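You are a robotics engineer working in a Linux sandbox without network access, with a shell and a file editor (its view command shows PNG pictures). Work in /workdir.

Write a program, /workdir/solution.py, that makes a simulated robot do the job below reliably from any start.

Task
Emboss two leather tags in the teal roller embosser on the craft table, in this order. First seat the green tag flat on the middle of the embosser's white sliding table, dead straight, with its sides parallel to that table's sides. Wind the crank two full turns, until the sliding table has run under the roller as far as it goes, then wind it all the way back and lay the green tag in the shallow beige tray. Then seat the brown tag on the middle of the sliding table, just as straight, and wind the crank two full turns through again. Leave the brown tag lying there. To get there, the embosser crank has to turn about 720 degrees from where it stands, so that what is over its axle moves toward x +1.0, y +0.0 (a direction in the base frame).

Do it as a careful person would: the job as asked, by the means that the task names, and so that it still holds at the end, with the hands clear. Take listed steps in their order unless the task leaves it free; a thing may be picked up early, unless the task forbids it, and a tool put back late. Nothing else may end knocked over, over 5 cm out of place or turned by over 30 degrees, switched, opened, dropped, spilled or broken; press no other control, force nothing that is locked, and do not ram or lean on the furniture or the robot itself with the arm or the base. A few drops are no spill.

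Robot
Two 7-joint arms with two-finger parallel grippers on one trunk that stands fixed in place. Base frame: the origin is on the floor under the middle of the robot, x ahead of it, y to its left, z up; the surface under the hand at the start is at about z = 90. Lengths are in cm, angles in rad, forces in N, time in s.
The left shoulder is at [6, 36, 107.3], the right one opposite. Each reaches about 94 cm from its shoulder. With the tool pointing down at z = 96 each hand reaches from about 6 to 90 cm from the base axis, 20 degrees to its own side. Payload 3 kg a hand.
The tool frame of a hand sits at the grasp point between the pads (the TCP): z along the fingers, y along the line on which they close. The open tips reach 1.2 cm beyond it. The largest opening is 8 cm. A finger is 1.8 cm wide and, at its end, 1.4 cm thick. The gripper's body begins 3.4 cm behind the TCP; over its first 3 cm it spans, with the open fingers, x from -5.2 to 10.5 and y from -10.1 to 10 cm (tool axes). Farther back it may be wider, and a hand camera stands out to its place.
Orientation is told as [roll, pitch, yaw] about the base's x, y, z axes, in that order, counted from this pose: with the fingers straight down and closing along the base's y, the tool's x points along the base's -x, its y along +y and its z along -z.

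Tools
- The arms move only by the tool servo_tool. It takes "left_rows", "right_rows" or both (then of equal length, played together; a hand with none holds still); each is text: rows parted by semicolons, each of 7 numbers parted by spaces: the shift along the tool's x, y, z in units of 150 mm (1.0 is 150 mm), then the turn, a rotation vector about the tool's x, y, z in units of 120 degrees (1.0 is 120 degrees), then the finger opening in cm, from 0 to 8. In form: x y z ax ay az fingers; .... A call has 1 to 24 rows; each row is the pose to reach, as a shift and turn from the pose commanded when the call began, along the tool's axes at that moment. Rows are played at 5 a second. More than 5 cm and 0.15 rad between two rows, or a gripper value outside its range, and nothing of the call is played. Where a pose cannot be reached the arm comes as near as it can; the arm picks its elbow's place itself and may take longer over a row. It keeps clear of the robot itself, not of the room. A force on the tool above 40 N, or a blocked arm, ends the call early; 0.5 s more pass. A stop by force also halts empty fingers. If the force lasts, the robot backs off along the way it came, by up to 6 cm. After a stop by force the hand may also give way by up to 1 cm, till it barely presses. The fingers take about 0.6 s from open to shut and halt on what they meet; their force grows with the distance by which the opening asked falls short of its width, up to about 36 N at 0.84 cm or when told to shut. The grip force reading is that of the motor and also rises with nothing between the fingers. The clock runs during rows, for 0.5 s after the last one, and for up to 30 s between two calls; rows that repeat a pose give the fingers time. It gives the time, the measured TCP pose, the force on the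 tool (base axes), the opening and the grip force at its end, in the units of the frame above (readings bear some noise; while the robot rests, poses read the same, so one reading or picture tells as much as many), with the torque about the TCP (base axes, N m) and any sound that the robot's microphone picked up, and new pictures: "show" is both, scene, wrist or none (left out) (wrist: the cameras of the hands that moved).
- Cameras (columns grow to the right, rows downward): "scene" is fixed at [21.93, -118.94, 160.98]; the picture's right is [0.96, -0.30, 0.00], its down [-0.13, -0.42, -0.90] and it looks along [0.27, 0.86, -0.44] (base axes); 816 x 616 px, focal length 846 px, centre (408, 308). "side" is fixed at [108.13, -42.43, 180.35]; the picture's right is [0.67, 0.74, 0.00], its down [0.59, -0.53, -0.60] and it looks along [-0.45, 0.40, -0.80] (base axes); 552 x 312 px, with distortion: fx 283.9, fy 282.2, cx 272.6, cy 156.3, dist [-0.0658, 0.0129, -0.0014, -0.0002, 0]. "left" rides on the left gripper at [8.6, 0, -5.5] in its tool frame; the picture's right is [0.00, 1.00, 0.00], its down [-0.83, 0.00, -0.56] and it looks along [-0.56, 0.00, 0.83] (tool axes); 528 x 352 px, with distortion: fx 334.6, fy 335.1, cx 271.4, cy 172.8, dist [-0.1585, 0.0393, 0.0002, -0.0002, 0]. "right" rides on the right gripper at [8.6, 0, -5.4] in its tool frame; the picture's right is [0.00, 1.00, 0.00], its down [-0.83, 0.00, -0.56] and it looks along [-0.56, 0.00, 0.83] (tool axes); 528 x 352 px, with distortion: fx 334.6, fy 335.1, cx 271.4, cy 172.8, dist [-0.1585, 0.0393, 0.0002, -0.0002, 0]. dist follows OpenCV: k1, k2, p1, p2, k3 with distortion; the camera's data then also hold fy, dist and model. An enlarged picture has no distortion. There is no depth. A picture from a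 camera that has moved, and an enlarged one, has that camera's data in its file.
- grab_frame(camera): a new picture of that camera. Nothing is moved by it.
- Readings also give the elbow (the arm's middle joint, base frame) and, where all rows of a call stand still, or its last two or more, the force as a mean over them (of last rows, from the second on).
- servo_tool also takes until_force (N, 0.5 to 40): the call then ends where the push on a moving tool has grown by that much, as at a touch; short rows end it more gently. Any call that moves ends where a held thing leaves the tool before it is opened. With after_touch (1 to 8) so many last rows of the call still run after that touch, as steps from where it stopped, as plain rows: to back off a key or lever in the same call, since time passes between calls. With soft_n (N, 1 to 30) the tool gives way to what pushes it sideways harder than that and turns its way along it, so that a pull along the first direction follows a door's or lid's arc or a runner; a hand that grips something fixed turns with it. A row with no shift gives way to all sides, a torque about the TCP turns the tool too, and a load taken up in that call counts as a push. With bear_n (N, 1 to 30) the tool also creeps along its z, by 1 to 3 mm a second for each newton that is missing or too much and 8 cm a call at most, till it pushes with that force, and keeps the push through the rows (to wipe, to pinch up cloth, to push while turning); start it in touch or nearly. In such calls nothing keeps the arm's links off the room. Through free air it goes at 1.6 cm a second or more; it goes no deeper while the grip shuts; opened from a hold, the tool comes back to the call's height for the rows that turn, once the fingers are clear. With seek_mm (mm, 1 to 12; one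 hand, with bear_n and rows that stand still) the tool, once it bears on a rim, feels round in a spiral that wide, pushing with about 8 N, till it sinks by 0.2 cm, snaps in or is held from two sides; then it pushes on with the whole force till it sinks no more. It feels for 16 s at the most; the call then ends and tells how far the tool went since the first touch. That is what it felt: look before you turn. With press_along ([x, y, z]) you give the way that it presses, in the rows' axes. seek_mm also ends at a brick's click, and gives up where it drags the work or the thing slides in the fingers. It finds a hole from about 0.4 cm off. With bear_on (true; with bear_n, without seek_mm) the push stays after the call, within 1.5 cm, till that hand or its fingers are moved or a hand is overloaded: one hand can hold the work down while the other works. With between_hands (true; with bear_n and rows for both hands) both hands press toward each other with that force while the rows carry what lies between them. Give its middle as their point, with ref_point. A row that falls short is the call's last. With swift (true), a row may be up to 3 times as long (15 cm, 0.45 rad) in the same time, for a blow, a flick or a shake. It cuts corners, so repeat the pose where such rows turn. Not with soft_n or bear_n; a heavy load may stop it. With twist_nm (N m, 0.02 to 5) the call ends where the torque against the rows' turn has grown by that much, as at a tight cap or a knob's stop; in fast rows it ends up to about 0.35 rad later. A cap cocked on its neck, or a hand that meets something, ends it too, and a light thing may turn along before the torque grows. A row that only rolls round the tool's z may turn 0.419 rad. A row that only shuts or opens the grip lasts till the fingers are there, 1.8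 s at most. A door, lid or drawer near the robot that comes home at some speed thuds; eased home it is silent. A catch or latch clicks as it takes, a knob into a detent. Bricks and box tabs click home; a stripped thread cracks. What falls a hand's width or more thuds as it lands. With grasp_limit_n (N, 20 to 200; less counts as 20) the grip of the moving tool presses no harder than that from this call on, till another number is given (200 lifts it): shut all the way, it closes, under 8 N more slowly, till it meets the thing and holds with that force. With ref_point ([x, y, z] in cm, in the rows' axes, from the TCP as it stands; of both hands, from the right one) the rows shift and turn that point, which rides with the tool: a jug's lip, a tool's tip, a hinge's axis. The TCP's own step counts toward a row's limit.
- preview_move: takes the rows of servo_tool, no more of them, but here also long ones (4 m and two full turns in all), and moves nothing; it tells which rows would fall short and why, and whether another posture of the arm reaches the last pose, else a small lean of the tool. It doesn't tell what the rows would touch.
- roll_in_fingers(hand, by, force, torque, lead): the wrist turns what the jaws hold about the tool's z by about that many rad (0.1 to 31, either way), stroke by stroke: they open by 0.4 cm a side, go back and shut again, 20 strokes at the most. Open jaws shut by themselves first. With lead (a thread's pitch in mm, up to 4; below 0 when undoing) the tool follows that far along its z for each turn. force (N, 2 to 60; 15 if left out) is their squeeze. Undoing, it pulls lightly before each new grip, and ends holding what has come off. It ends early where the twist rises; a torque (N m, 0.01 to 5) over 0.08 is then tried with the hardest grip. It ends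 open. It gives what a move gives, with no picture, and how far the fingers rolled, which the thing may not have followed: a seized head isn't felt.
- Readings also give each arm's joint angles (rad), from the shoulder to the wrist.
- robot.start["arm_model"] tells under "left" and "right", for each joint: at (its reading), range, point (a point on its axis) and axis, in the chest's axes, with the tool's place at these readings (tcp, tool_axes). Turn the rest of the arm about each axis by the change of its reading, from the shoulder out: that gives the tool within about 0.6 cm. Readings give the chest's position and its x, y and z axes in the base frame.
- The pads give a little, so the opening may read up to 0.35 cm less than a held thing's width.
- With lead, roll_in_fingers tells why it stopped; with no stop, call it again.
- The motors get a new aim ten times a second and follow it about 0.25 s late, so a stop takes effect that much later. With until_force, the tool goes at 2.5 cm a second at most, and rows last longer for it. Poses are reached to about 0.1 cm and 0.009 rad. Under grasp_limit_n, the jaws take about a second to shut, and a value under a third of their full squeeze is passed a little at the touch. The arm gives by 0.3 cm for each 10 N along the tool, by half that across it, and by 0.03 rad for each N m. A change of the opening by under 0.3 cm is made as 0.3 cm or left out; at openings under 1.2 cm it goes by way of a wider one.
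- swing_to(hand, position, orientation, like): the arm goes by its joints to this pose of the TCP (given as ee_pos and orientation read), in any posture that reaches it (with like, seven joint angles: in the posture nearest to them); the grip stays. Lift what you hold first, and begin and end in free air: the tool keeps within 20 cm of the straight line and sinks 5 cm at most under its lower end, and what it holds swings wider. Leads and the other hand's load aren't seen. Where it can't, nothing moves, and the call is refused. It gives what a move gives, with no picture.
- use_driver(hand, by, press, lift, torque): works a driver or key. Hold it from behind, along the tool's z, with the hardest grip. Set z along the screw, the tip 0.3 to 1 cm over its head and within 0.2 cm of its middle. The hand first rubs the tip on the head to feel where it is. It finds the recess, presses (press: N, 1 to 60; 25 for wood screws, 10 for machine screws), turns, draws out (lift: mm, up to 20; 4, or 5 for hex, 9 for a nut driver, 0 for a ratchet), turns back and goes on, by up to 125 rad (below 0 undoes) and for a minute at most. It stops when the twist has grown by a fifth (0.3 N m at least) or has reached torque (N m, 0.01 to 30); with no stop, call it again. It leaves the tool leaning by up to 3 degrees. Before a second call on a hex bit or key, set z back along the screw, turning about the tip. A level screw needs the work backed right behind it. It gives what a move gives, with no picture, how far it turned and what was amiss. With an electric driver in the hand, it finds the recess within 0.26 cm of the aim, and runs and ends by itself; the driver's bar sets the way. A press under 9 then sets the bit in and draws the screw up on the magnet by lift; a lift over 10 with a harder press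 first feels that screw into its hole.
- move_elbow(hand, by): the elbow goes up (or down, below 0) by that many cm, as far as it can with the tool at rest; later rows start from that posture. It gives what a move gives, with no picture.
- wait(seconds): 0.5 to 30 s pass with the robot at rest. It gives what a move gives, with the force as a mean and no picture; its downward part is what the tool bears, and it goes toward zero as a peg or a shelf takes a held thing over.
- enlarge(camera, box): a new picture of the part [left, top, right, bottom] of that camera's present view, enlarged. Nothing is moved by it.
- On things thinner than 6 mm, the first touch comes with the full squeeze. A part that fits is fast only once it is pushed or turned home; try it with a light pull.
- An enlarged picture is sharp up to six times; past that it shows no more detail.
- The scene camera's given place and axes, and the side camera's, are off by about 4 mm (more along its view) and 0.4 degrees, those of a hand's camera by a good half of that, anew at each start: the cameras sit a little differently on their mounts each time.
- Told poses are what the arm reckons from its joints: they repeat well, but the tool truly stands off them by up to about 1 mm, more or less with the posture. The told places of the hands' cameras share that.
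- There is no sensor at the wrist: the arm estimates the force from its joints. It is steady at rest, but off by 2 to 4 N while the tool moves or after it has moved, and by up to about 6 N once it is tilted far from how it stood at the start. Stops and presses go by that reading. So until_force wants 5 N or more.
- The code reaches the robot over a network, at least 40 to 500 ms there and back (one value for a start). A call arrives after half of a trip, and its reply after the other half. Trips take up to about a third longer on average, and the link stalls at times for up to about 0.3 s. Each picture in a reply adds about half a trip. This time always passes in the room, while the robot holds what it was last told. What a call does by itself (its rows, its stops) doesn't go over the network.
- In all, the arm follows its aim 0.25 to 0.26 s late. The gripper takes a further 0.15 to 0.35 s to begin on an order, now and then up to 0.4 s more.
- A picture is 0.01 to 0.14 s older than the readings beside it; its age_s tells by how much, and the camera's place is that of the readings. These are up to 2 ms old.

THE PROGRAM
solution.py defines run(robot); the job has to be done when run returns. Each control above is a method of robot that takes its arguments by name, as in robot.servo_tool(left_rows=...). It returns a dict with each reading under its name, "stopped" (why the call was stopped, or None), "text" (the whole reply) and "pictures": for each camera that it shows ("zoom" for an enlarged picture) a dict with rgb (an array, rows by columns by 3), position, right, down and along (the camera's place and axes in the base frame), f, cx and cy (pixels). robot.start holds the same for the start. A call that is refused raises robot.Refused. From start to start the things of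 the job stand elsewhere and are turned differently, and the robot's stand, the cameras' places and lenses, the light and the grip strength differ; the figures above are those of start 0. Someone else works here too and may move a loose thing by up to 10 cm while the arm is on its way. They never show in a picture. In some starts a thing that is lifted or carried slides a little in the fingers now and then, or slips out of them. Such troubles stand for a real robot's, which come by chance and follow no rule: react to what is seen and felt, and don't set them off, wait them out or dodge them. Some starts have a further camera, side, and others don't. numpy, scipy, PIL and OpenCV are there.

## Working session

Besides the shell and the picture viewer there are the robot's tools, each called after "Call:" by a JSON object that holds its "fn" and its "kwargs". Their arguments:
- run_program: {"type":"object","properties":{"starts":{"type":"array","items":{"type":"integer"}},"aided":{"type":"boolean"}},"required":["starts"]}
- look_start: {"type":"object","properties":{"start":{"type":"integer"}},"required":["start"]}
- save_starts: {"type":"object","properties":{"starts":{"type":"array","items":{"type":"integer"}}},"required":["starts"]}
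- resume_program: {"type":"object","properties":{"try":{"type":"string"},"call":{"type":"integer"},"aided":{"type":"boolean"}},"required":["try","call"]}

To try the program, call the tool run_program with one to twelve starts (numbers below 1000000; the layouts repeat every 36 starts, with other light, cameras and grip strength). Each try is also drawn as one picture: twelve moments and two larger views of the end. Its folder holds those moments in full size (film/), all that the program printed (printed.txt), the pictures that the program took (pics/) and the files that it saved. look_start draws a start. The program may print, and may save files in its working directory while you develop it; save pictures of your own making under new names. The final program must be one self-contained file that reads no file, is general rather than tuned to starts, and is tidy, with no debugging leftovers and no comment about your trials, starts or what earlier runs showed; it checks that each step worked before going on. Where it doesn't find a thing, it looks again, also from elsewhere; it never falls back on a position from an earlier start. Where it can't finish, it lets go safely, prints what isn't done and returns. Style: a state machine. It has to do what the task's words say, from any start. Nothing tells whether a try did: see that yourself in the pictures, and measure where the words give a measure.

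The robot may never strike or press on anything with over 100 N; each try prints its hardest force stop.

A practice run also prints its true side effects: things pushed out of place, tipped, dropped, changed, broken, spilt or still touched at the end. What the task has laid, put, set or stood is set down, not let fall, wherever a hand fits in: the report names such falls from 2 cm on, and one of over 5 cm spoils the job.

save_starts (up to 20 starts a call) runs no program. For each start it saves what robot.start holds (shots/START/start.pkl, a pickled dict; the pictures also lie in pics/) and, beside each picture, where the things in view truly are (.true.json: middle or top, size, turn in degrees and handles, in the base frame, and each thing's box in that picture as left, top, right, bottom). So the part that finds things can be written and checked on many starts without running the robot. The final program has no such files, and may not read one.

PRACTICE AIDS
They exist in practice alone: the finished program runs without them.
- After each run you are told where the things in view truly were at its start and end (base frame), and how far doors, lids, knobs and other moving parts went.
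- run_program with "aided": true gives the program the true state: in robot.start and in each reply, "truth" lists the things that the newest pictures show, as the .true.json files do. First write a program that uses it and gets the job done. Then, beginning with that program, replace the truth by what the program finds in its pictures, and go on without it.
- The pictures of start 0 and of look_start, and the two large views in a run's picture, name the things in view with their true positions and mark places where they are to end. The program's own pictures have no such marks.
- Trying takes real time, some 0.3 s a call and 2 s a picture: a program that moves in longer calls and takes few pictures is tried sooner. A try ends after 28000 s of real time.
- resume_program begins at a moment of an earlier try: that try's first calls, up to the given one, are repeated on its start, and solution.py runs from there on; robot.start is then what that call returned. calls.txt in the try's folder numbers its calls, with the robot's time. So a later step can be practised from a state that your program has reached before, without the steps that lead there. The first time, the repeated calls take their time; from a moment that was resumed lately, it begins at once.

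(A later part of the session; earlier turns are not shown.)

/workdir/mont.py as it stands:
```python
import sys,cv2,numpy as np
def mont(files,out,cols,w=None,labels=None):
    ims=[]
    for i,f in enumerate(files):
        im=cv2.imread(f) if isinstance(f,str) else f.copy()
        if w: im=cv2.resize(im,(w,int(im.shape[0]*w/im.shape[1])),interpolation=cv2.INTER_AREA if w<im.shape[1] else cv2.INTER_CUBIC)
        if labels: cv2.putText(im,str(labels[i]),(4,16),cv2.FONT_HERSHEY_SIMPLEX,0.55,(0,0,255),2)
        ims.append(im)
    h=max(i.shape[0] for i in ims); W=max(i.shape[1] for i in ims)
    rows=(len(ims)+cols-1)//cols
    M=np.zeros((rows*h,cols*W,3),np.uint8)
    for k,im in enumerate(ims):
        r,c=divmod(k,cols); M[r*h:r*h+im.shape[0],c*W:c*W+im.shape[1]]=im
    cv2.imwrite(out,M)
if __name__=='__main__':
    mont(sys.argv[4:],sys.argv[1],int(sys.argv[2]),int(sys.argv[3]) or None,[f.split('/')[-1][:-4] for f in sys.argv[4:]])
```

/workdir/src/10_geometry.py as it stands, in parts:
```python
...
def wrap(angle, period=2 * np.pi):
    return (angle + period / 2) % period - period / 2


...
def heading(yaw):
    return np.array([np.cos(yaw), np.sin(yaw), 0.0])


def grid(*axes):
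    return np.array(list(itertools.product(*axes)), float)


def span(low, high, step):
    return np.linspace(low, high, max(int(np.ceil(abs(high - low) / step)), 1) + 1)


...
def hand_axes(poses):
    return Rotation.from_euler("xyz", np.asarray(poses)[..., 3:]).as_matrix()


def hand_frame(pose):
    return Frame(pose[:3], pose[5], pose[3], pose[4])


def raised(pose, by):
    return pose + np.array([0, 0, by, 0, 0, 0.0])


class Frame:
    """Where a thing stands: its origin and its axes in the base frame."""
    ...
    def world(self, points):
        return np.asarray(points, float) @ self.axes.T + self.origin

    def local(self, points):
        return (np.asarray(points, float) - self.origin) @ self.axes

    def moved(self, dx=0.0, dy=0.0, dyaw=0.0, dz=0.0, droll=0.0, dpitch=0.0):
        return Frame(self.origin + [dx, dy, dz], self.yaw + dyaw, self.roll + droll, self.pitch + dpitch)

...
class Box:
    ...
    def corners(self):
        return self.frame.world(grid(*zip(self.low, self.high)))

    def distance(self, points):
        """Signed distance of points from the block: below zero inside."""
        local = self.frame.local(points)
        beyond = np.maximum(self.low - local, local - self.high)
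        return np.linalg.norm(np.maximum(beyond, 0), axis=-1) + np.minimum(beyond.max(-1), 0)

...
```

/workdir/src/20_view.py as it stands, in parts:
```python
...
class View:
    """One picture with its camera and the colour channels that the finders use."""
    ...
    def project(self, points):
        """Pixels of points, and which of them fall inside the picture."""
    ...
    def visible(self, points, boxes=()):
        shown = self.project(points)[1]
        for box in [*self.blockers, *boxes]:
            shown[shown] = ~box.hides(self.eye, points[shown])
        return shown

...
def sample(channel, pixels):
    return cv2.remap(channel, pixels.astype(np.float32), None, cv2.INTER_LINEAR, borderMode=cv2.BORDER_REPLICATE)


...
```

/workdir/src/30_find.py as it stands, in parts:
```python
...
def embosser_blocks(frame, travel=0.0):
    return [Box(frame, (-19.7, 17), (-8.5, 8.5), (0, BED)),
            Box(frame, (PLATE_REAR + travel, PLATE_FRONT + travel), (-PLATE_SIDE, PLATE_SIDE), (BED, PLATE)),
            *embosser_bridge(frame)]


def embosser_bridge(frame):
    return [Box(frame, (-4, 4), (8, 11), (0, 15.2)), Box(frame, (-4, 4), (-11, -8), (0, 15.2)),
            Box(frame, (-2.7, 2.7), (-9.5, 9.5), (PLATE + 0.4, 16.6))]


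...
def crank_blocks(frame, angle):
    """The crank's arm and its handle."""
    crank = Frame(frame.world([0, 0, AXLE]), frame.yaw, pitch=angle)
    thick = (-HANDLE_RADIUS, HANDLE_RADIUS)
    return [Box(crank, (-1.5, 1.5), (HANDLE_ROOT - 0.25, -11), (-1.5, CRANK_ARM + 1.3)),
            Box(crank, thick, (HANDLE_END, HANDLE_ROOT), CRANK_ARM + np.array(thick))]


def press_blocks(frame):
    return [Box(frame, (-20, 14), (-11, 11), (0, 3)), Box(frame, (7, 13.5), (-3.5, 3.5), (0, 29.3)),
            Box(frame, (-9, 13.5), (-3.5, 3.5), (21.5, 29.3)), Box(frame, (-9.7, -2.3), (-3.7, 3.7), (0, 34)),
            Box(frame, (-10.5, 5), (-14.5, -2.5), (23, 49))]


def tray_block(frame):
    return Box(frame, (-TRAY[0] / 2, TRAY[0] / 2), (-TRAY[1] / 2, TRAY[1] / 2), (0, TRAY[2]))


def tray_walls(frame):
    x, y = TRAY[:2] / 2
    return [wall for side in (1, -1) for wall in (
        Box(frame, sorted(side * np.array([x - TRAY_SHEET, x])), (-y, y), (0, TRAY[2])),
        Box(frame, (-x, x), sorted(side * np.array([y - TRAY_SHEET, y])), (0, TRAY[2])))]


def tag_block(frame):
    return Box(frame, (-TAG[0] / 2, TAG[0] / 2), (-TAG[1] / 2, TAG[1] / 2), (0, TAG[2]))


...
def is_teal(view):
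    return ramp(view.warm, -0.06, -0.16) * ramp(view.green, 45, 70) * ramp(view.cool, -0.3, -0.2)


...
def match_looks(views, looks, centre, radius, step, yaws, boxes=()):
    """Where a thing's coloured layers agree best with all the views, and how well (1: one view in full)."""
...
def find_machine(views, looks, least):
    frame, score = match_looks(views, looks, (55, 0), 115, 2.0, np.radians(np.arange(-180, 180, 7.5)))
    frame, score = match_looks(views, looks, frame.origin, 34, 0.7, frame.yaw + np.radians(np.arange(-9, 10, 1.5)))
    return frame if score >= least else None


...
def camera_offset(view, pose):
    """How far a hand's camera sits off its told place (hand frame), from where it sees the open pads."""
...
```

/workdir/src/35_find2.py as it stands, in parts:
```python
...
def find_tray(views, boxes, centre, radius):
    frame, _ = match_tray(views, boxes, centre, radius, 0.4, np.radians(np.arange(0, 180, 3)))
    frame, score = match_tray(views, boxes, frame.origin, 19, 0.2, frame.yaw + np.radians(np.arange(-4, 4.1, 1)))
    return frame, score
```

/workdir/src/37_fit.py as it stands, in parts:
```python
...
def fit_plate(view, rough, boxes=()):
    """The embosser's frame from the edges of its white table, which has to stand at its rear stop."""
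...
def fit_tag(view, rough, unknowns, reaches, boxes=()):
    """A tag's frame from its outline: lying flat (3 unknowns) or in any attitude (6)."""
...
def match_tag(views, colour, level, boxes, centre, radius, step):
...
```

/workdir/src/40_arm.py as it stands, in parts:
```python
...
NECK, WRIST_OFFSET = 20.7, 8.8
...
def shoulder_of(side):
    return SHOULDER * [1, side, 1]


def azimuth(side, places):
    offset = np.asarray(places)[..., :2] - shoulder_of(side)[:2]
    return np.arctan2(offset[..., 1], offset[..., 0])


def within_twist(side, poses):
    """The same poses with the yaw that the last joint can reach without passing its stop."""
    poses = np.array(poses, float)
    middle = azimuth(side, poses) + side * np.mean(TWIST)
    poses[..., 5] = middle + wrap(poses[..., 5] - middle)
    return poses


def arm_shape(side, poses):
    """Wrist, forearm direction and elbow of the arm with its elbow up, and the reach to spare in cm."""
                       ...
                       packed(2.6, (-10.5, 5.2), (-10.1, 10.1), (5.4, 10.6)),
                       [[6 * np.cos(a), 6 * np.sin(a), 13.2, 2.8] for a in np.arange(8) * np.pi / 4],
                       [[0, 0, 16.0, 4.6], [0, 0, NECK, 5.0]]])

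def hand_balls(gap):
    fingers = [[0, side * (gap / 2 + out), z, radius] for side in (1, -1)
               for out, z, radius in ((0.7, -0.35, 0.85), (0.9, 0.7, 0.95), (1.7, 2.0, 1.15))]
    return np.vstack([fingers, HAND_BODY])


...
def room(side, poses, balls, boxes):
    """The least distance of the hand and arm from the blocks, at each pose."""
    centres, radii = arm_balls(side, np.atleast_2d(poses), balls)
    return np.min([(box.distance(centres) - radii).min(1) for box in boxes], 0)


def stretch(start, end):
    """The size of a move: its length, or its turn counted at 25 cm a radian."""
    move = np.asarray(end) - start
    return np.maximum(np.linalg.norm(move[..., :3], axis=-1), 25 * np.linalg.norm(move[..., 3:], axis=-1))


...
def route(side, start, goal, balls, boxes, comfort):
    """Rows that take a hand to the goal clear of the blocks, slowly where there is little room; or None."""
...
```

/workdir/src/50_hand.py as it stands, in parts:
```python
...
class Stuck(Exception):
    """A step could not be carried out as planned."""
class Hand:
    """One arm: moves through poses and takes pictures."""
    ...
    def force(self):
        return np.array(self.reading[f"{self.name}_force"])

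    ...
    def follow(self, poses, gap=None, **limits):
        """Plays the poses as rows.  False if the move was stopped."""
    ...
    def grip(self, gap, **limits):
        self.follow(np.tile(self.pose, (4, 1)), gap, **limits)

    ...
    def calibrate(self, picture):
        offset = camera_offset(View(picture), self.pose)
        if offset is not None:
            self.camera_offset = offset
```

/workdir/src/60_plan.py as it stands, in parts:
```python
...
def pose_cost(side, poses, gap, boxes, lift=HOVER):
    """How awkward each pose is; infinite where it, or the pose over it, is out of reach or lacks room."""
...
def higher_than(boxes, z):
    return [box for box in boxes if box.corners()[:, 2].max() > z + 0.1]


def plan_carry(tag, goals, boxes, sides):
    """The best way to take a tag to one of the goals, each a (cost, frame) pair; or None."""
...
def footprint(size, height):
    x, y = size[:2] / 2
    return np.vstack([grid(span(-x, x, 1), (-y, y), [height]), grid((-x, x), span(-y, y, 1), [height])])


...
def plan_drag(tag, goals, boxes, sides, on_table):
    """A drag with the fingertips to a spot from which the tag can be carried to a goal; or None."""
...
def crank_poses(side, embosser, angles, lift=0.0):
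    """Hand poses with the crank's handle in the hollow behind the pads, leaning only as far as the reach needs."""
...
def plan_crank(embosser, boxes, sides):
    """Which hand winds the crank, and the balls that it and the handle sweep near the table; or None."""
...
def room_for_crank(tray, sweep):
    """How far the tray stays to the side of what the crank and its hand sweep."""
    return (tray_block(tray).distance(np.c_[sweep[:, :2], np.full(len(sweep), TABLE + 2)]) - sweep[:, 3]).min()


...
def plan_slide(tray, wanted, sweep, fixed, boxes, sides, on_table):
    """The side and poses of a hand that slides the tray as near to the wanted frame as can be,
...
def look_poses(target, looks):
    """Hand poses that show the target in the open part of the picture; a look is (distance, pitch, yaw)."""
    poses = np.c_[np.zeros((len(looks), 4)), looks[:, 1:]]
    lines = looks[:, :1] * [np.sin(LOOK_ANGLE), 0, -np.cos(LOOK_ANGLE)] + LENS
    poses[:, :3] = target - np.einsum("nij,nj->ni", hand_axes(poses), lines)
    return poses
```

```bash
cd /workdir; python - <<'E'
s=open('src/40_arm.py').read()
s=s.replace("""                       [[6 * np.cos(a), 6 * np.sin(a), 13.2, 2.8] for a in np.arange(8) * np.pi / 4],
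                       [[0, 0, 16.0, 4.6], [0, 0, NECK, 5.0]]])""","""                       [[0, -6, 13.2, 3.0], [0, 6, 13.2, 3.0], [0, 0, 12.5, 4.6], [0, 0, 16.5, 4.6], [0, 0, NECK, 5.0]]])""")
open('src/40_arm.py','w').write(s)
E
python /tmp/t.py 2>&1 | sed 's/np.float64//g; s/array//g'
```

```text
0 green 1 0.3 [-11.5   0. ] brown 1 0.6 [-11.5   0. ] crank -1 -3.2 (-1, ([ 0., -3.]), -25) 0.3
1 green 1 1.8 [-13.8   0. ] brown -1 1.2 [-12.7   0. ] crank -1 -0.0 (-1, ([ 0., -2.]), 0) 0.2
2 green DRAG (-1, (3.9), ([   9.9,   17.9,  -10. , -135. ]), ([  12.,   20.,  -10., -135.])) brown -1 0.6 [-11.5   0. ] crank -1 -3.1 (-1, ([ 1., -4.]), -38) 0.7
3 green 1 2.6 [-14.7   0. ] brown 1 2.0 [-13.8   0. ] crank -1 -3.1 (1, ([ 0., -8.]), 0) 0.3
4 green 1 0.3 [-11.5   0. ] brown 1 0.6 [-11.5   0. ] crank -1 -2.2 (-1, ([-5.,  0.]), 0) 0.2
5 green DRAG (-1, (4.8), ([ 8.9, 22.1,  0. , 75. ]), ([ 8.1, 25. ,  0. , 75. ])) brown -1 0.5 [-11.5   0. ] crank -1 -3.1 (-1, ([ 6., -4.]), 0) 0.5
6 green 1 0.9 [-12.7   0. ] brown 1 0.4 [-11.5   0. ] crank -1 -3.2 (-1, ([-3., -8.]), -63) 1.1
7 green 1 0.9 [-11.5   0. ] brown 1 0.3 [-11.5   0. ] crank -1 -3.1 (-1, ([ 5., -2.]), 0) 0.2
8 green -1 0.5 [-11.5   0. ] brown -1 0.3 [-11.5   0. ] crank -1 -3.2 (-1, ([-7., -3.]), 0) 0.3
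9 green 1 0.6 [-11.5   0. ] brown 1 0.3 [-11.5   0. ] crank -1 -3.2 (1, ([-10.,   0.]), 25) 0.8
10 green 1 0.4 [-11.5   0. ] brown 1 0.6 [-11.5   0. ] crank -1 -3.2 (-1, ([-11.,   0.]), -13) 0.6
11 green 1 1.5 [-12.7   0. ] brown 1 0.2 [-11.5   0. ] crank -1 -3.2 (1, ([ 0., -9.]), 0) 0.3
12 green DRAG (1, (6.8), ([-11.7,  30.1, -20. ,  15. ]), ([-18.8,  23. , -20. ,  15. ])) brown 1 1.4 [-13.8   0. ] crank -1 -0.1 (-1, ([ 1., -1.]), 0) 0.3
13 green 1 2.8 [-13.9  -5. ] brown 1 1.4 [-12.7   0. ] crank -1 -3.2 (-1, ([-5., -2.]), -13) 0.2
14 green 1 0.5 [-11.5   0. ] brown 1 0.2 [-11.5   0. ] crank -1 -1.8 (-1, ([-5., -1.]), 0) 0.2
15 green 1 0.6 [-11.5   0. ] brown 1 0.6 [-11.5   0. ] crank -1 -1.5 (-1, ([-5., -1.]), 0) 0.3
16 green -1 1.9 [-13.8   0. ] brown -1 0.2 [-11.5   0. ] crank -1 -3.1 (-1, ([-1., -4.]), 13) 0.3
17 green -1 0.5 [-11.5   0. ] brown -1 0.2 [-11.5   0. ] crank -1 -0.3 (-1, ([-4.,  0.]), 0) 0.2
18 green 1 0.2 [-11.5   0. ] brown 1 0.2 [-11.5   0. ] crank -1 -2.4 (-1, ([9., 0.]), 0) 0.3
19 green 1 0.4 [-11.5   0. ] brown 1 0.4 [-11.5   0. ] crank -1 -3.2 (-1, ([ 0., -9.]), 0) 0.3
20 green 1 1.1 [-12.7   0. ] brown 1 0.5 [-11.5   0. ] crank -1 -1.0 (-1, ([ 0., -2.]), 12) 0.2
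21 green 1 5.9 [-14.7   0. ] brown 1 0.5 [-11.5   0. ] crank -1 0.7 (-1, ([-3.,  0.]), 0) 0.2
22 green 1 0.3 [-11.5   0. ] brown 1 0.5 [-11.5   0. ] crank -1 4.3 0.1
23 green 1 0.5 [-11.5   0. ] brown 1 0.4 [-11.5   0. ] crank -1 -0.8 (-1, ([0., 0.]), -12) 0.2
24 green 1 1.4 [-12.7   0. ] brown 1 0.3 [-11.5   0. ] crank -1 -2.8 (1, ([ 0., -5.]), 0) 0.2
25 green 1 1.4 [-11.5   0. ] brown 1 0.5 [-11.5   0. ] crank -1 -3.2 (-1, ([ 0., -4.]), -12) 0.2
26 green 1 0.7 [-11.5   0. ] brown 1 0.4 [-11.5   0. ] crank -1 -1.5 (-1, ([ 0., -1.]), -12) 0.2
27 green 1 0.5 [-11.5   0. ] brown 1 0.6 [-11.5   0. ] crank -1 -3.2 None 3.0
28 green 1 0.4 [-11.5   0. ] brown 1 0.5 [-11.5   0. ] crank -1 -3.1 (-1, ([ 5., -2.]), 0) 0.2
29 green DRAG (1, (4.3), ([-14.8,  15.6, -10. , -60. ]), ([-14.8,  18.6, -10. , -60. ])) brown 1 0.3 [-11.5   0. ] crank -1 -3.2 (-1, ([ 8., -2.]), 0) 0.7
30 green 1 0.7 [-12.7   0. ] brown 1 0.5 [-11.5   0. ] crank -1 -3.2 (-1, ([ 0., -4.]), -25) 0.3
31 green 1 0.4 [-11.5   0. ] brown 1 1.9 [-12.7   0. ] crank -1 -3.1 (-1, ([-9.,  0.]), 0) 0.3
32 green 1 5.5 [-15. -14.] brown -1 0.3 [-11.5   0. ] crank -1 -2.7 (-1, ([-4., -2.]), 0) 0.2
33 green 1 1.5 [-13.8   0. ] brown -1 0.4 [-11.5   0. ] crank -1 -2.8 (-1, ([-2., -2.]), 25) 0.3
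34 green 1 0.2 [-11.5   0. ] brown 1 0.0 [-11.5   0. ] crank 1 0.2 (1, ([ 2., -1.]), 0) 0.2
35 green 1 0.4 [-11.5   0. ] brown 1 0.6 [-11.5   0. ] crank -1 -3.2 (-1, ([ 0., -4.]), 25) 0.2
```

```bash
cd /workdir; cat > src/70_bench.py <<'E'

# ---------------------------------------------------------------- the bench: what is known, looking and travelling

class Bench:
    """What the robot knows about the things on the table, and the moves that every step needs."""

    def __init__(self, robot):
        self.robot = robot
        self.hands = {side: Hand(robot, name) for name, side in SIDES.items()}
        self.parked = set()
        self.embosser = self.press = self.tray = None
        self.tags = {}
        self.crank = 0.0
        self.table_points = []

    # What stands where

    @property
    def seat(self):
        return Frame(self.embosser.world([SEAT, 0, PLATE]), self.embosser.yaw)

    def machines(self):
        blocks = press_blocks(self.press) if self.press else []
        if self.embosser:
            blocks += embosser_blocks(self.embosser, TRAVEL * self.crank / FULL_WIND)
        return blocks

    def blocks(self, but=()):
        """All that the arms have to keep clear of, leaving out the named things."""
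        blocks = [Box(Frame((0, 0, TABLE), 0), (-200, 200), (-200, 200), (-5, 0)), *self.machines()]
        if self.embosser and "crank" not in but:
            blocks += crank_blocks(self.embosser, self.crank)
        if self.tray and "tray" not in but:
            blocks += tray_walls(self.tray)
        return blocks + [tag_block(tag) for colour, tag in self.tags.items() if colour not in but]

    def stands_on_table(self, block):
        self.table_points.extend(block.corners()[:, :2])

    def on_table(self, point, margin=2.0):
        """Whether a point lies among the things that stand on the table, so that it is on the table too."""
        hull = cv2.convexHull(np.array(self.table_points, np.float32))
        return cv2.pointPolygonTest(hull, (float(point[0]), float(point[1])), True) > -margin

    def in_tray(self, point, margin=0.0):
        return self.tray is not None and np.all(np.abs(self.tray.local(point)[:2]) < TRAY[:2] / 2 - margin)

    # Moving

    def travel(self, hand, goal, gap=None, but=(), comfort=3.0):
        """Takes a hand to a pose through free air, with the other hand out of the way."""
        self.park(self.hands[-hand.side])
        if not self.go(hand, goal, gap, but, comfort):
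            raise Stuck(f"no clear way for the {hand.name} hand")

    def go(self, hand, goal, gap=None, but=(), comfort=3.0):
        balls = np.vstack([hand.balls, hand_balls(hand.gap if gap is None else gap)[:6]])
        rows = route(hand.side, hand.pose, within_twist(hand.side, goal), balls, self.blocks(but), comfort)
        if rows is None:
            return False
        self.parked.discard(hand.side)
        if not hand.follow(rows, gap):
            raise Stuck(f"the {hand.name} hand was stopped on its way")
        return True

    def park(self, hand):
        if hand.side in self.parked:
            return
        for outward, radius in itertools.product((0.3, 0.6, 0.0, 0.9), (40, 33)):
            yaw = hand.side * outward
            pose = np.r_[(shoulder_of(hand.side) + radius * heading(yaw))[:2], TABLE + 38, 0, 0, yaw]
            if room(hand.side, pose, hand.balls, self.blocks())[0] > 5 and self.go(hand, pose):
                self.parked.add(hand.side)
                return
        raise Stuck(f"no place to park the {hand.name} hand")

    # Looking

    def room_views(self):
        names = [name for name in self.robot.start["pictures"] if name not in SIDES]
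        return [View(self.robot.grab_frame(camera=name)["pictures"][name]) for name in names]

    def look_at(self, target, distance, yaws=None, sides=(1, -1)):
        """Brings a hand's camera to bear on a point; gives the hand and what it sees."""
        options = []
        for side in sides:
            hand = self.hands[side]
            facing = azimuth(side, target) + np.array([0, -0.6, 0.6]) if yaws is None else yaws
            looks = grid((distance, 0.8 * distance), (0.3, 0.15, 0, -0.2, -0.4), facing)
            poses = within_twist(side, look_poses(target, looks))
            cost = (pose_cost(side, poses, OPEN, self.blocks(), 0) + 10 * (1 - looks[:, 0] / distance)
                    + 4 * (0.3 - looks[:, 1]) + 0.03 * stretch(hand.pose, poses)
                    + 3 * np.maximum(4 - room(side, poses, hand_balls(OPEN), self.blocks()), 0))
            options += [(value, side, pose) for value, pose in zip(cost, poses) if np.isfinite(value)]
        for _, side, pose in sorted(options, key=lambda option: option[0])[:6]:
            hand = self.hands[side]
            self.park(self.hands[-side])
            if self.go(hand, pose, OPEN):
                return hand, hand.view()
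        raise Stuck("no pose to look from")

    def see_plate(self, view, boxes=()):
        rough, _ = match_looks([view], EMBOSSER_LOOKS, self.embosser.origin, 28, 0.35,
                               self.embosser.yaw + np.radians(np.arange(-12, 13, 1.5)))
        fits = [fit_plate(view, start, boxes) for start in (self.embosser, rough)]
        frame, fit = min(fits, key=lambda pair: pair[1].scatter)
        print("   plate", np.round(fit[1:], 2), end="")  #DEV
        if fit.support < 0.8 or fit.count < 120:
            return False
        self.embosser = frame
        return True

    def see_tray(self, views, centre, radius):
        frame, score = find_tray(views, self.machines(), centre, radius)
        print("   tray score %.2f" % score, end="")  #DEV
        if score < 0.3:
            return False
        if self.tray:
            frame = Frame(frame.origin, self.tray.yaw + wrap(frame.yaw - self.tray.yaw, np.pi))
        self.tray = frame
        return True

    def look_at_tray(self, sides=(1, -1)):
        """Measures the tray from above, and looks for it all around if it has gone."""
        for _ in range(2):
            aim = self.tray.origin
            _, view = self.look_at(aim, 44, sides=sides)
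            if self.see_tray([view], aim, 30) and np.linalg.norm(self.tray.origin - aim) < 6:
                return view
            self.see_tray([view, *self.room_views()], aim, 45)
        raise Stuck("the tray is not to be seen")

    def spot_tag(self, views, colour, centre, radius):
        """Notes roughly where a tag shows in the views."""
        frame, score = match_tag(views, colour, 0, self.machines(), centre, radius, 0.5)
        if score > 0.45:
            self.tags[colour] = frame
        return score > 0.45

    def see_tag(self, view, colour, centre, radius):
        """Measures a tag that lies flat on the table, in the tray or on the white table."""
        for level in (0, PLATE):
            hiding = higher_than(self.machines(), TABLE + level)
            rough, score = match_tag([view], colour, level, hiding, centre, radius, 0.25 if radius < 20 else 0.4)
            if level and np.any(np.abs(self.seat.local(rough.origin)[:2]) > PLATE_SIDE):
                continue
            if not level and self.in_tray(rough.origin):
                rough = rough.moved(dz=0.2)
            frame, fit = fit_tag(view, rough, 3, (10, 5, 3), hiding)
            print("   tag", level, "%.2f" % score, np.round(fit[1:], 2), end="")  #DEV
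            if score > 0.45 and fit.support > 0.7 and fit.count > 70:
                self.tags[colour] = frame
                return True
        return False

E
cat > src/80_job.py <<'E'

# ---------------------------------------------------------------- the state machine

Step = namedtuple("Step", "state colour target text")
STEPS = [Step("survey", None, None, "find the embosser, the tray and the tags"),
         Step("find_tag", "green", "seat", "seat the green tag on the sliding table"),
         Step("clear_tray", None, FULL_WIND, "wind the green tag through"),
         Step("clear_tray", None, 0.0, "wind the sliding table back"),
         Step("find_tag", "green", "tray", "lay the green tag in the tray"),
         Step("find_tag", "brown", "seat", "seat the brown tag on the sliding table"),
         Step("clear_tray", None, FULL_WIND, "wind the brown tag through"),
         Step("return_tray", None, None, "put the tray back where it stood")]
MOST_VISITS, MOST_SETBACKS = 10, 5
TOUCH = 6.0


class Job:
    """Each state is a method that does one part of the work, checks it and names the next state."""

    def __init__(self, robot):
        self.bench = Bench(robot)
        self.steps = list(STEPS)
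        self.visits = Counter()
        self.views = []
        self.hand = self.plan = None
        self.holding = self.caged = False
        self.tray_shift = np.zeros(3)

    @property
    def step(self):
        return self.steps[0]

    def run(self):
        state = "first_look"
        while state:
            self.visits[state] += 1
            try:
                if self.visits[state] > MOST_VISITS:
                    raise Stuck(f"{state} keeps failing")
                state = getattr(self, state)()
            except (Stuck, self.bench.robot.Refused) as trouble:
                print(f"Setback in {state}: {trouble}")
                self.visits["setbacks"] += 1
                if state == "finish":
                    break
                state = "recover" if self.visits["setbacks"] < MOST_SETBACKS else "finish"
        for step in self.steps:
            print(f"Not done: {step.text}.")

    def step_done(self):
        print(f"Done: {self.steps.pop(0).text}.")
        self.visits.clear()
        return self.step.state if self.steps else "finish"

    def recover(self):
        self.let_go()
        return self.step.state

    def finish(self):
        self.let_go()
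        for hand in sorted(self.bench.hands.values(), key=lambda hand: hand is not self.hand):
            self.bench.park(hand)

    def let_go(self):
        """Frees the working hand: sets a held tag down, opens and lifts."""
        hand = self.hand
        if self.caged:
            self.leave_crank()
        elif hand:
            if self.holding and self.has_tag():
                hand.move(raised(hand.pose, TABLE + TIP - 0.3 - hand.pose[2]), 0.25, until_force=TOUCH)
            if self.holding:
                self.tag_left_hand()
            hand.grip(min(max(hand.gap + 1.5, PINCH_GAP), OPEN), grasp_limit_n=200)
            hand.move(raised(hand.pose, 3), 0.5, until_force=15)

    # Finding the things

    def first_look(self):
        bench = self.bench
        pictures = bench.robot.start["pictures"]
        self.views = [View(picture) for name, picture in pictures.items() if name not in SIDES]
        for hand in bench.hands.values():
            hand.calibrate(pictures[hand.name])
            self.views.append(hand.view(pictures[hand.name]))
        return "survey"

    def survey(self):
        bench = self.bench
        bench.press = find_machine(self.views, PRESS_LOOKS, 0.3)
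        bench.embosser = find_machine(self.views, EMBOSSER_LOOKS, 0.7)
        if bench.embosser is None:
            return "look_around"
        self.views.append(bench.look_at(bench.embosser.world([-3, -38, 0]), 46)[1])
        bench.press = find_machine(self.views[-1:] + self.views, PRESS_LOOKS, 0.5)
        self.views.append(bench.look_at(bench.seat.origin, 26, [bench.embosser.yaw])[1])
        if not bench.see_plate(self.views[-1]):
            raise Stuck("the white table's edges are not clear")
        found = [bench.see_tray(self.views, bench.embosser.origin, 65),
                 *(bench.spot_tag(self.views, colour, bench.embosser.origin, 70) for colour in TAG_COLOURS)]
        if not all(found):
            return "look_around"
        for block in (*bench.machines(), tray_block(bench.tray), *map(tag_block, bench.tags.values())):
            if block.low[2] == 0:
                bench.stands_on_table(block)
        return self.step_done()

    def look_around(self):
        """Takes in another part of the table from high up, with the arms out of the room cameras' way."""
        bench = self.bench
        spots = ((55, 15), (55, -15), (55, 45), (50, -45), (80, 0), (35, 0))
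        self.views.append(bench.look_at(np.r_[spots[self.visits["look_around"] % len(spots)], TABLE], 50)[1])
        self.views += bench.room_views()
        return "survey"

    # Carrying a tag

    def goals(self):
        """Where the step's tag may be laid, each with a cost."""
        bench = self.bench
        if self.step.target == "seat":
            return [(0.0, bench.seat)]
        spots = grid((0, -3, 3, -5.5, 5.5), (0, -2.5, 2.5), [0.2])
        return [(0.4 * np.hypot(*spot[:2]) + 0.5 * abs(turn), Frame(bench.tray.world(spot), bench.embosser.yaw + turn))
                for spot in spots for turn in np.radians((0, -35, 35, -75, 75))]

    def plan_tag(self, sides=(1, -1)):
        bench, colour = self.bench, self.step.colour
        self.plan = plan_carry(bench.tags[colour], self.goals(), bench.blocks([colour]), sides)
        return self.plan

    def find_tag(self):
        """Looks at the tag where it was last known to be; failing that, more widely."""
        bench, colour = self.bench, self.step.colour
        if self.step.target == "tray" and self.visits["find_tag"] == 1:
            bench.look_at_tray()
        last, plan = bench.tags[colour].origin, self.plan_tag()
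        if plan:
            _, view = bench.look_at(last, 27, [plan.start[5]], [plan.side])
        else:
            _, view = bench.look_at(last, 27)
        return "pick_tag" if bench.see_tag(view, colour, last, 19) else "seek_tag"

    def seek_tag(self):
        bench, colour = self.bench, self.step.colour
        last = bench.tags[colour].origin
        aside = 12 * heading(2.4 * self.visits["seek_tag"]) * (self.visits["seek_tag"] > 1)
        _, view = bench.look_at(last + aside, 45)
        if bench.see_tag(view, colour, last, 40):
            return "find_tag"
        return "find_tag" if bench.spot_tag([view, *bench.room_views()], colour, last, 70) else "seek_tag"

    def pick_tag(self):
        bench, colour = self.bench, self.step.colour
        if not self.plan_tag():
            return "drag_tag"
        self.hand = hand = bench.hands[self.plan.side]
        planned = bench.tags[colour]
        bench.travel(hand, raised(self.plan.start, HOVER), GRASP_GAP, comfort=2.0)
        if not bench.see_tag(hand.view(), colour, planned.origin, 12):
            return "find_tag"
        if not self.plan_tag([hand.side]) or stretch(hand.pose, within_twist(hand.side, raised(self.plan.start, HOVER))) > 1.5:
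            return "pick_tag"
        pick = self.plan.start
        hand.move(raised(pick, 1.0), 0.6, until_force=12)
        touched = not hand.move(raised(pick, -0.5), 0.15, until_force=TOUCH)
        print("   touch", touched, (hand.pose - pick)[:3].round(2), hand.force, end="")  #DEV
        if not touched or hand.pose[2] > pick[2] + 0.27:
            hand.move(raised(hand.pose, HOVER), 0.6)
            return "find_tag"
        hand.move(raised(hand.pose, 0.07), 0.1)
        hand.grip(0)
        self.holding = True
        if self.has_tag():
            hand.move(raised(hand.pose, HOVER), 0.5)
        return "carry_tag" if self.has_tag() else "lost_tag"

    def has_tag(self):
        return abs(self.hand.gap - TAG[1]) < 0.5

    def held_tag(self):
        """Where the tag is in the fingers, if it has not slid."""
        pose = self.hand.pose
        goal = min((goal for _, goal in self.goals()), key=lambda goal: np.linalg.norm(goal.origin - self.plan.end[:3]))
        offset = Frame(self.plan.end[:3], self.plan.end[5]).local(goal.origin)
        return Frame(Frame(pose[:3], pose[5]).world(offset), pose[5])

    def tag_left_hand(self):
        self.holding = False
        self.hand.load = np.zeros((0, 4))
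        self.bench.tags[self.step.colour] = Frame([*self.hand.pose[:2], TABLE], self.hand.pose[5])

    def lost_tag(self):
        print("The tag is not in the fingers.")
        self.tag_left_hand()
        self.hand.move(raised(self.hand.pose, 2), 0.5, GRASP_GAP)
        return "find_tag"

    def carry_tag(self):
        bench, hand, colour = self.bench, self.hand, self.step.colour
        edge = hand_frame(hand.pose).local(self.held_tag().world(footprint(TAG, 0.2)))
        hand.load = np.c_[edge, np.full(len(edge), 0.2)]
        try:
            bench.travel(hand, raised(self.plan.end, HOVER if self.step.target == "seat" else TRAY[2] + 1.5),
                         but=[colour], comfort=1.5)
        except Stuck:
            if self.has_tag() and "held" not in (hand.reading["stopped"] or ""):
                raise
            hand.grip(0)
        return "lay_tag" if self.has_tag() else "lost_tag"

    def lay_tag(self):
        """Sees how the tag sits in the fingers, lowers it until it touches, and lets go."""
        bench, hand, put = self.bench, self.hand, self.plan.end
        expected = self.held_tag()
        tag, fit = fit_tag(hand.view(), expected, 6, (30, 15, 8, 4))
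        print("   in hand", np.round(fit[1:], 2), expected.local(tag.origin).round(2), np.degrees([tag.roll, tag.pitch, tag.yaw - expected.yaw]).round(2), end="")  #DEV
        if fit.support > 0.7 and self.step.target == "seat":
            turn = bench.seat.axes @ tag.axes.T
            put = np.r_[bench.seat.origin + turn @ (hand.pose[:3] - tag.origin),
                        Rotation.from_matrix(turn @ hand_axes(hand.pose)).as_euler("xyz")]
        hand.move(raised(put, 0.8), 0.5, until_force=12)
        touched = not hand.move(raised(put, -0.5), 0.15, until_force=TOUCH)
        print("   touch", touched, (hand.pose - within_twist(hand.side, put)).round(3), hand.force, end="")  #DEV
        if not self.has_tag():
            return "lost_tag"
        if hand.pose[2] > put[2] + 0.7:
            raise Stuck("the tag met something before it was down")
        laid = self.held_tag()
        hand.grip(GRASP_GAP)
        self.tag_left_hand()
        bench.tags[self.step.colour] = laid
        hand.move(raised(hand.pose, HOVER if self.step.target == "seat" else TRAY[2] + 1.5), 0.6)
        return "check_seat" if self.step.target == "seat" else "check_tray"

    def check_seat(self):
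        bench, colour = self.bench, self.step.colour
        _, view = bench.look_at(bench.seat.origin, 22, [bench.embosser.yaw], [self.hand.side])
        if not bench.see_plate(view) or not bench.see_tag(view, colour, bench.seat.origin, 19):
            return "seek_tag"
        tag = bench.tags[colour]
        off = np.linalg.norm(tag.origin - bench.seat.origin)
        askew = np.degrees(abs(wrap(tag.yaw - bench.seat.yaw, np.pi)))
        print(f"The {colour} tag lies {off:.2f} cm off the middle and {askew:.2f} degrees off straight.")
        slack = 1 + 0.5 * (self.visits["check_seat"] - 1)
        return self.step_done() if off < 0.35 * slack and askew < 0.8 * slack else "pick_tag"

    def check_tray(self):
        bench, colour = self.bench, self.step.colour
        view = bench.look_at_tray([self.hand.side])
        if not bench.see_tag(view, colour, bench.tags[colour].origin, 19):
            return "seek_tag"
        inside = all(bench.in_tray(corner) for corner in tag_block(bench.tags[colour]).corners())
        return self.step_done() if inside else "pick_tag"

    def drag_tag(self):
        """Draws a tag that cannot be gripped where it lies to a better spot, with the fingertips on its face."""
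        bench, colour = self.bench, self.step.colour
        plan = plan_drag(bench.tags[colour], self.goals(), bench.blocks([colour]), (1, -1), bench.on_table)
        if plan is None:
            raise Stuck(f"the {colour} tag is out of the hands' reach")
        self.hand = hand = bench.hands[plan.side]
        bench.travel(hand, raised(plan.start, HOVER), DRAG_GAP, comfort=2.0)
        hand.move(raised(plan.start, 0.6), 0.6, until_force=12)
        if not hand.move(raised(plan.start, -0.25), 0.12, until_force=TOUCH):
            shift = np.r_[(plan.end - plan.start)[:2], 0, 0, 0, 0]
            hand.move(hand.pose + shift, 0.5, bear_n=8, press_along=(-UP @ hand_axes(hand.pose) @ TOOL_DOWN).tolist())
            bench.tags[colour] = bench.tags[colour].moved(*shift[:2])
        hand.move(raised(hand.pose, HOVER), 0.6)
        return "find_tag"

    # The tray

    def slide_tray(self, wanted, sweep):
        bench = self.bench
        fixed = bench.machines() + [tag_block(tag) for tag in bench.tags.values() if not bench.in_tray(tag.origin)]
        plan = plan_slide(bench.tray, wanted, sweep, fixed, bench.blocks(["tray"]), (1, -1),
                          lambda point: bench.on_table(point, 6.0))
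        if plan is None:
            raise Stuck("the tray cannot be slid")
        side, poses, goal = plan
        self.hand = hand = bench.hands[side]
        bench.travel(hand, raised(poses[0], 3.5), PINCH_GAP, comfort=2.0)
        if not hand.move(poses[0], 0.4, until_force=8):
            raise Stuck("the fingers met the tray's rim")
        hand.grip(0, grasp_limit_n=20)
        start, before = hand.pose, bench.tray
        slid = hand.follow(poses[1:], until_force=15)
        share = 1.0 if slid else min(stretch(start, hand.pose) / stretch(poses[0], poses[-1]), 1.0)
        move = share * np.r_[(goal.origin - before.origin)[:2], goal.yaw - before.yaw]
        hand.grip(3.0, grasp_limit_n=200)
        hand.move(raised(hand.pose, 3.5), 0.6)
        bench.tray = before.moved(*move)
        inside = [colour for colour, tag in bench.tags.items() if tray_block(before).distance(tag.origin) <= 0]
        for colour in inside:
            tag = bench.tags[colour]
            bench.tags[colour] = Frame(bench.tray.world(before.local(tag.origin)), tag.yaw + move[2])
        bench.look_at_tray([side])
        self.tray_shift += np.r_[(bench.tray.origin - before.origin)[:2], bench.tray.yaw - before.yaw]

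    def clear_tray(self):
        """The handle dips below the tray's rim, so a tray that stands in its way is slid aside for the time."""
        bench = self.bench
        if self.caged:
            return "wind"
        crank = plan_crank(bench.embosser, bench.blocks(["crank", "tray"]), (1, -1))
        if crank is None:
            raise Stuck("the crank is out of the hands' reach")
        if self.visits["clear_tray"] == 1 or self.visits["setbacks"]:
            bench.look_at_tray()
        print("   room %.1f" % room_for_crank(bench.tray, crank[1]), end="")  #DEV
        if room_for_crank(bench.tray, crank[1]) < 0.8:
            self.slide_tray(bench.tray, crank[1])
            return "clear_tray"
        self.hand = bench.hands[crank[0]]
        return "take_crank"

    def return_tray(self):
        bench, tries = self.bench, self.visits["return_tray"]
        if np.hypot(*self.tray_shift[:2]) + 9 * abs(self.tray_shift[2]) < (0.5 if tries == 1 else 2.5):
            return self.step_done()
        if tries == 1 or self.visits["setbacks"]:
            bench.look_at_tray()
        self.slide_tray(bench.tray.moved(*-self.tray_shift), None)
        return "return_tray"

    # The crank

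    def crank_path(self, angles, lift=0.0):
        poses = crank_poses(self.hand.side, self.bench.embosser, angles, lift)
        if poses is None:
            raise Stuck("the crank is out of the hand's reach")
        return poses

    def take_crank(self):
        """Lowers the open fingers round the handle and closes the pads under it, so that it can turn in them."""
        bench, hand = self.bench, self.hand
        way = self.crank_path(bench.crank, span(CAGE_LIFT, 0, 0.4))
        bench.travel(hand, way[0], CAGE_OPEN, comfort=2.0)
        if not hand.follow(way[1:], until_force=8):
            raise Stuck("the fingers met the crank")
        hand.grip(CAGE_GAP)
        self.caged = True
        print("   cage gap", hand.gap, hand.force, end="")  #DEV
        if hand.gap > CAGE_GAP + 0.6:
            raise Stuck("the pads closed on the handle, not under it")
        return "wind"

    def leave_crank(self):
        self.hand.grip(CAGE_OPEN)
        self.caged = False
        self.hand.follow(self.crank_path(self.bench.crank, span(0, CAGE_LIFT, 0.6)), until_force=15)

    def hand_angle(self, near):
        """The crank angle at which the caging hand stands, counted to the turn that is nearest to near."""
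        u, _, height = self.bench.embosser.local(hand_frame(self.hand.pose).world([0, 0, CAGE_DEPTH]))
        return near + wrap(np.arctan2(u, height - AXLE) - near)

    def turn_crank(self, end, step, force):
        """Leads the handle round to an angle.  False if something held it back before."""
        bench = self.bench
        angles = span(bench.crank, end, step)[1:]
        for part in np.array_split(angles, -(-len(angles) // 24)):
            free = self.hand.follow(self.crank_path(part), until_force=force)
            bench.crank = self.hand_angle(part.mean())
            print(" %.0f" % np.degrees(bench.crank), self.hand.force.round(), end="")  #DEV
            if not free:
                return False
        return True

    def wind(self):
        """Winds on until the sliding table is felt to meet its stop."""
        bench, target = self.bench, self.step.target
        way = 1 if target else -1
        extra = 5 * (self.visits["wind"] - 1)
        if way * (target - bench.crank) > 0.3 and not self.turn_crank(target - way * 0.2, 0.13, min(14 + extra, 32)):
            return "wind"
        if self.turn_crank(target + way * 0.6, 0.025, min(8 + extra, 25)):
            self.turn_crank(target, 0.1, 20)
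        elif way * (target - bench.crank) > 0.03:
            return "wind"
        else:
            self.turn_crank(bench.crank - way * 0.05, 0.05, 20)
        return "check_wind"

    def check_wind(self):
        bench, target = self.bench, self.step.target
        travel = plate_travel(self.hand.view(), bench.embosser)
        print("   travel %.1f" % travel, end="")  #DEV
        if abs(travel - TRAVEL * target / FULL_WIND) > 3.5:
            self.leave_crank()
            bench.crank = FULL_WIND * travel / TRAVEL
            raise Stuck("the sliding table did not follow the crank")
        if self.steps[1].state != "clear_tray":
            self.leave_crank()
        bench.crank = target
        return self.step_done()


def run(robot):
    Job(robot).run()
E
cat >> src/37_fit.py <<'E'

def plate_travel(view, embosser):
    """How far the white table has run, from where it covers the teal bed."""
    places = grid(span(-19, 16.5, 0.25), (-6.5, -5.5, -4.5), [PLATE])
    points = embosser.world(places)
    shown = view.visible(points, embosser_bridge(embosser))
    bare = sample(is_teal(view), view.project(points)[0][None])[0]
    travels = span(0, TRAVEL, 0.1)[:, None]
    covered = (places[:, 0] > PLATE_REAR + travels) & (places[:, 0] < PLATE_FRONT + travels)
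    errors = np.sum(np.abs(1 - covered - bare) * shown, 1)
    return float(travels[errors < errors.min() + 1].mean())

E
cat > dev/hook.py <<'E'

# ---- dev hook
import pickle as _pk, time as _tm, traceback as _tb
_LOG={'views':[],'calls':[]}; _ST={'state':'','truth':{}}
class _Spy:
    def __init__(s,r): s._r=r; s.start=r.start; s.Refused=r.Refused; s.t=0; s.n=0
    def __getattr__(s,k):
        f=getattr(s._r,k)
        def g(**kw):
            r=f(**kw); s.n+=1; s.t=r.get('time_s',s.t)
            if k=='servo_tool':
                h='left' if 'left_rows' in kw else 'right'
                pose=np.r_[r[h+'_ee_pos'],r[h+'_orientation']]; e=arm_shape(SIDES[h],pose)[2]
                _LOG['calls'].append(dict(n=s.n,state=_ST['state'],h=h,pose=pose,F=r[h+'_force'],gap=r[h+'_finger_gap'],stop=r['stopped'],q=r[h+'_joint angles'],elbow=r[h+'_elbow'],de=np.linalg.norm(e-r[h+'_elbow']),t=s.t,text=r['text'] if r['stopped'] else ''))
                if r['stopped'] and 'as much as was asked' not in r['stopped']: print('\n  !!STOP',s.n,r['stopped'][:150],pose.round(2),r[h+'_force'])
            if k=='grab_frame': _ST['truth']=r.get('truth')
            return r
        return g
_oview=Hand.view
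def _view(self,picture=None):
    given=picture is not None
    if picture is None: picture=self.robot.grab_frame(camera=self.name)["pictures"][self.name]
    _LOG['views'].append(dict(state=_ST['state'],n=self.robot.n,hand=self.name,pic=picture,pose=self.pose,gap=self.gap,off=self.camera_offset.copy(),truth=_ST['truth']))
    return _oview(self,picture)
Hand.view=_view
def _fr(f): return None if f is None else [round(float(x),2) for x in (*f.origin,np.degrees(f.yaw))]
def _wrap(name):
    f=getattr(Job,name)
    def g(self):
        _ST['state']=name; r=self.bench.robot
        print('\n[%s c%d t%.0f]'%(name,r.n,r.t),end='',flush=True)
        out=f(self); b=self.bench
        if name in('survey','check_seat','check_tray','return_tray','find_tag'): print('\n    E',_fr(b.embosser),'press',_fr(b.press),'tray',_fr(b.tray),{k:_fr(v) for k,v in b.tags.items()},end='')
        return out
    setattr(Job,name,g)
for _n in 'survey look_around find_tag seek_tag pick_tag lost_tag carry_tag lay_tag check_seat check_tray drag_tag clear_tray return_tray take_crank wind check_wind recover finish'.split(): _wrap(_n)
def run(robot):
    s=_Spy(robot)
    try: Job(s).run()
    finally:
        print('\nEND calls',s.n,'t',s.t,'max elbow dev %.1f'%max([c['de'] for c in _LOG['calls']] or [0]),'cpu %.0f'%_tm.process_time())
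        _pk.dump(_LOG,open('log.pkl','wb'))
E
cat > build.sh <<'E'
#!/bin/bash
# ./build.sh dev [extra.py] | final
cd /workdir
if [ "$1" = dev ]; then cat src/*.py dev/hook.py $2 > solution.py; else cat src/*.py | grep -v '#DEV' > solution.py; fi
python -m py_compile solution.py && wc -l solution.py
E
chmod +x build.sh; ./build.sh dev
```

```text
1494 solution.py
```

Call:
{"fn": "run_program", "kwargs": {"starts": [11]}}

```text
start 11: the program ran to its end; ended at 381 s after 128 calls; force stops 0; side effects: none; picture: runs/008_start11/film.png
truly, at the start (base frame, cm): leather tag middle [51.8, 34.4, 90.2], turned 120.0 degrees; embosser table top [53.5, 15.0, 95.0], turned -90.0 degrees; embosser crank middle [65.0, 0.3, 105.3], turned to 0.0 degrees (shut 0.0, open 720.0); finished work tray top [68.4, -8.7, 90.2], turned 179.0 degrees; leather tag middle [43.8, 49.1, 90.2], turned 91.0 degrees; embosser yoke middle [65.0, 15.0, 101.2], slid to -0.0 (shut 0.0, open 0.8); embosser roller middle [65.0, 15.0, 97.8], turned to 0.0 degrees (shut 0.0, open 360.0); finished work tray middle [68.4, -8.7, 92.0], turned 179.0 degrees; embosser table middle [58.3, 15.0, 94.5], slid to 0.0 (shut 0.0, open 16.0); badge press ram middle [59.0, -42.0, 105.1], slid to -0.0 (shut 0.0, open 5.0); badge press lever middle [59.2, -48.1, 127.0], turned to -0.0 degrees (shut 0.0, open 65.0)
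truly, at the end (base frame, cm): leather tag middle [67.9, -8.9, 90.6], turned -91.0 degrees; embosser table top [69.5, 15.0, 95.0], turned -90.0 degrees; embosser crank middle [65.0, 0.3, 105.3], turned to 720.0 degrees (shut 0.0, open 720.0); finished work tray top [68.1, -8.7, 90.2], turned 179.0 degrees; leather tag middle [69.4, 15.0, 95.2], turned 90.0 degrees; badge press lever middle [59.2, -48.1, 127.0], turned to -0.0 degrees (shut 0.0, open 65.0); badge press ram middle [59.0, -42.0, 105.1], slid to -0.0 (shut 0.0, open 5.0); badge blank middle [45.0, -64.0, 90.6], turned -90.0 degrees; badge blank middle [54.0, -64.0, 90.6], turned -90.0 degrees
truly, parts that move: embosser crank turns from 0 (shut) to 720 (open) degrees: 0 at the start, 0 to 720 on the way, 720 at the end; embosser yoke slides from 0 (shut) to 8 (open) mm: -0 at the start, -0 to 0.6 on the way, 0.6 at the end; embosser roller turns from 0 (shut) to 360 (open) degrees: 0 at the start, -2.3 to 216.3 on the way, 216.3 at the end; embosser table slides from 0 (shut) to 160 (open) mm: 0 at the start, 0 to 160 on the way, 160 at the end; badge press ram slides from 0 (shut) to 50 (open) mm: -0 at the start, -0 to -0 on the way, -0 at the end; badge press lever turns from 0 (shut) to 65 (open) degrees: -0 at the start, -0 to -0 on the way, -0 at the end; craft pen drawer slides from 0 (shut) to 368 (open) mm: 0 at the start, 0 to 0 on the way, 0 at the end
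0, 0.06] press [66.3, -40.7, 90.0, 3.0] tray [67.71, -17.75, 90.0, 0.0] {'green': [53.24, 14.96, 95.0, 0.32], 'brown': [43.91, 49.05, 90.0, 0.0]}
[pick_tag c63 t202]   tag 0 0.08 [ 0. inf  0.]   tag 5.0 0.87 [  0.78   0.98 180.  ]   touch True [-0.    0.03 -0.02] [-1.9  1.1  2.9]
[carry_tag c70 t214]
[lay_tag c72 t222]   in hand [  1.     0.16 141.  ] [ 0.1  -0.03 -0.15] [-0.16 -0.47  0.02]   touch True [0.056 0.025 0.25  0.002 0.002 0.001] [-0.3  0.2  1.3]
[check_tray c77 t232]   tray score 0.78   tag 0 0.91 [  1.     0.19 180.  ]Done: lay the green tag in the tray.

    E [64.92, 15.08, 90.0, 0.06] press [66.3, -40.7, 90.0, 3.0] tray [67.91, -17.95, 90.0, 0.0] {'green': [67.82, -17.69, 90.2, 0.2], 'brown': [43.91, 49.05, 90.0, 0.0]}
[find_tag c79 t235]   tag 0 1.00 [  1.     0.21 180.  ]
    E [64.92, 15.08, 90.0, 0.06] press [66.3, -40.7, 90.0, 3.0] tray [67.91, -17.95, 90.0, 0.0] {'green': [67.82, -17.69, 90.2, 0.2], 'brown': [43.7, 49.11, 90.0, 0.84]}
[pick_tag c82 t244]   tag 0 1.00 [  0.81   0.92 180.  ]   touch True [-0.02 -0.02  0.01] [-0.7  0.9 -2.5]
[carry_tag c89 t255]
[lay_tag c90 t260]   in hand [  0.75   1.01 141.  ] [ 0.04 -0.03 -0.14] [-0.07  0.52  0.  ]   touch True [ 0.052 -0.013 -0.118  0.005  0.001  0.008] [-0.4 -0.5 -0.3]
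[check_seat c95 t268]   plate [  1.     0.34 197.  ]   tag 0 0.10 [ 0. inf  0.]   tag 5.0 1.00 [  1.     0.48 180.  ]The brown tag lies 0.08 cm off the middle and 0.35 degrees off straight.
Done: seat the brown tag on the sliding table.

    E [64.96, 15.06, 90.0, 0.03] press [66.3, -40.7, 90.0, 3.0] tray [67.91, -17.95, 90.0, 0.0] {'green': [67.82, -17.69, 90.2, 0.2], 'brown': [53.38, 15.04, 95.0, 0.38]}
[clear_tray c97 t270]   tray score 0.77   room 2.4
[take_crank c100 t279]   cage gap 0.9 [ 0.1 -1.   0.8]
[wind c103 t289] 177 [2. 1. 0.] 354 [-2.  0.  1.] 532 [ 2. -0.  2.] 708 [-3.  1.  0.] 726 [-4.  1.  2.] 724 [0. 2. 1.]
[check_wind c109 t330]   travel 14.3Done: wind the brown tag through.

[return_tray c112 t335]   tray score 0.70   tray score 0.57
    E [64.96, 15.06, 90.0, 0.03] press [66.3, -40.7, 90.0, 3.0] tray [67.71, -8.35, 90.0, -1.0] {'green': [68.22, -8.9, 90.2, -0.8], 'brown': [53.38, 15.04, 95.0, 0.38]}
[return_tray c125 t372]Done: put the tray back where it stood.

    E [64.96, 15.06, 90.0, 0.03] press [66.3, -40.7, 90.0, 3.0] tray [67.71, -8.35, 90.0, -1.0] {'green': [68.22, -8.9, 90.2, -0.8], 'brown': [53.38, 15.04, 95.0, 0.38]}
[finish c125 t372]
END calls 128 t 380.8 max elbow dev 11.2 cpu 22
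```

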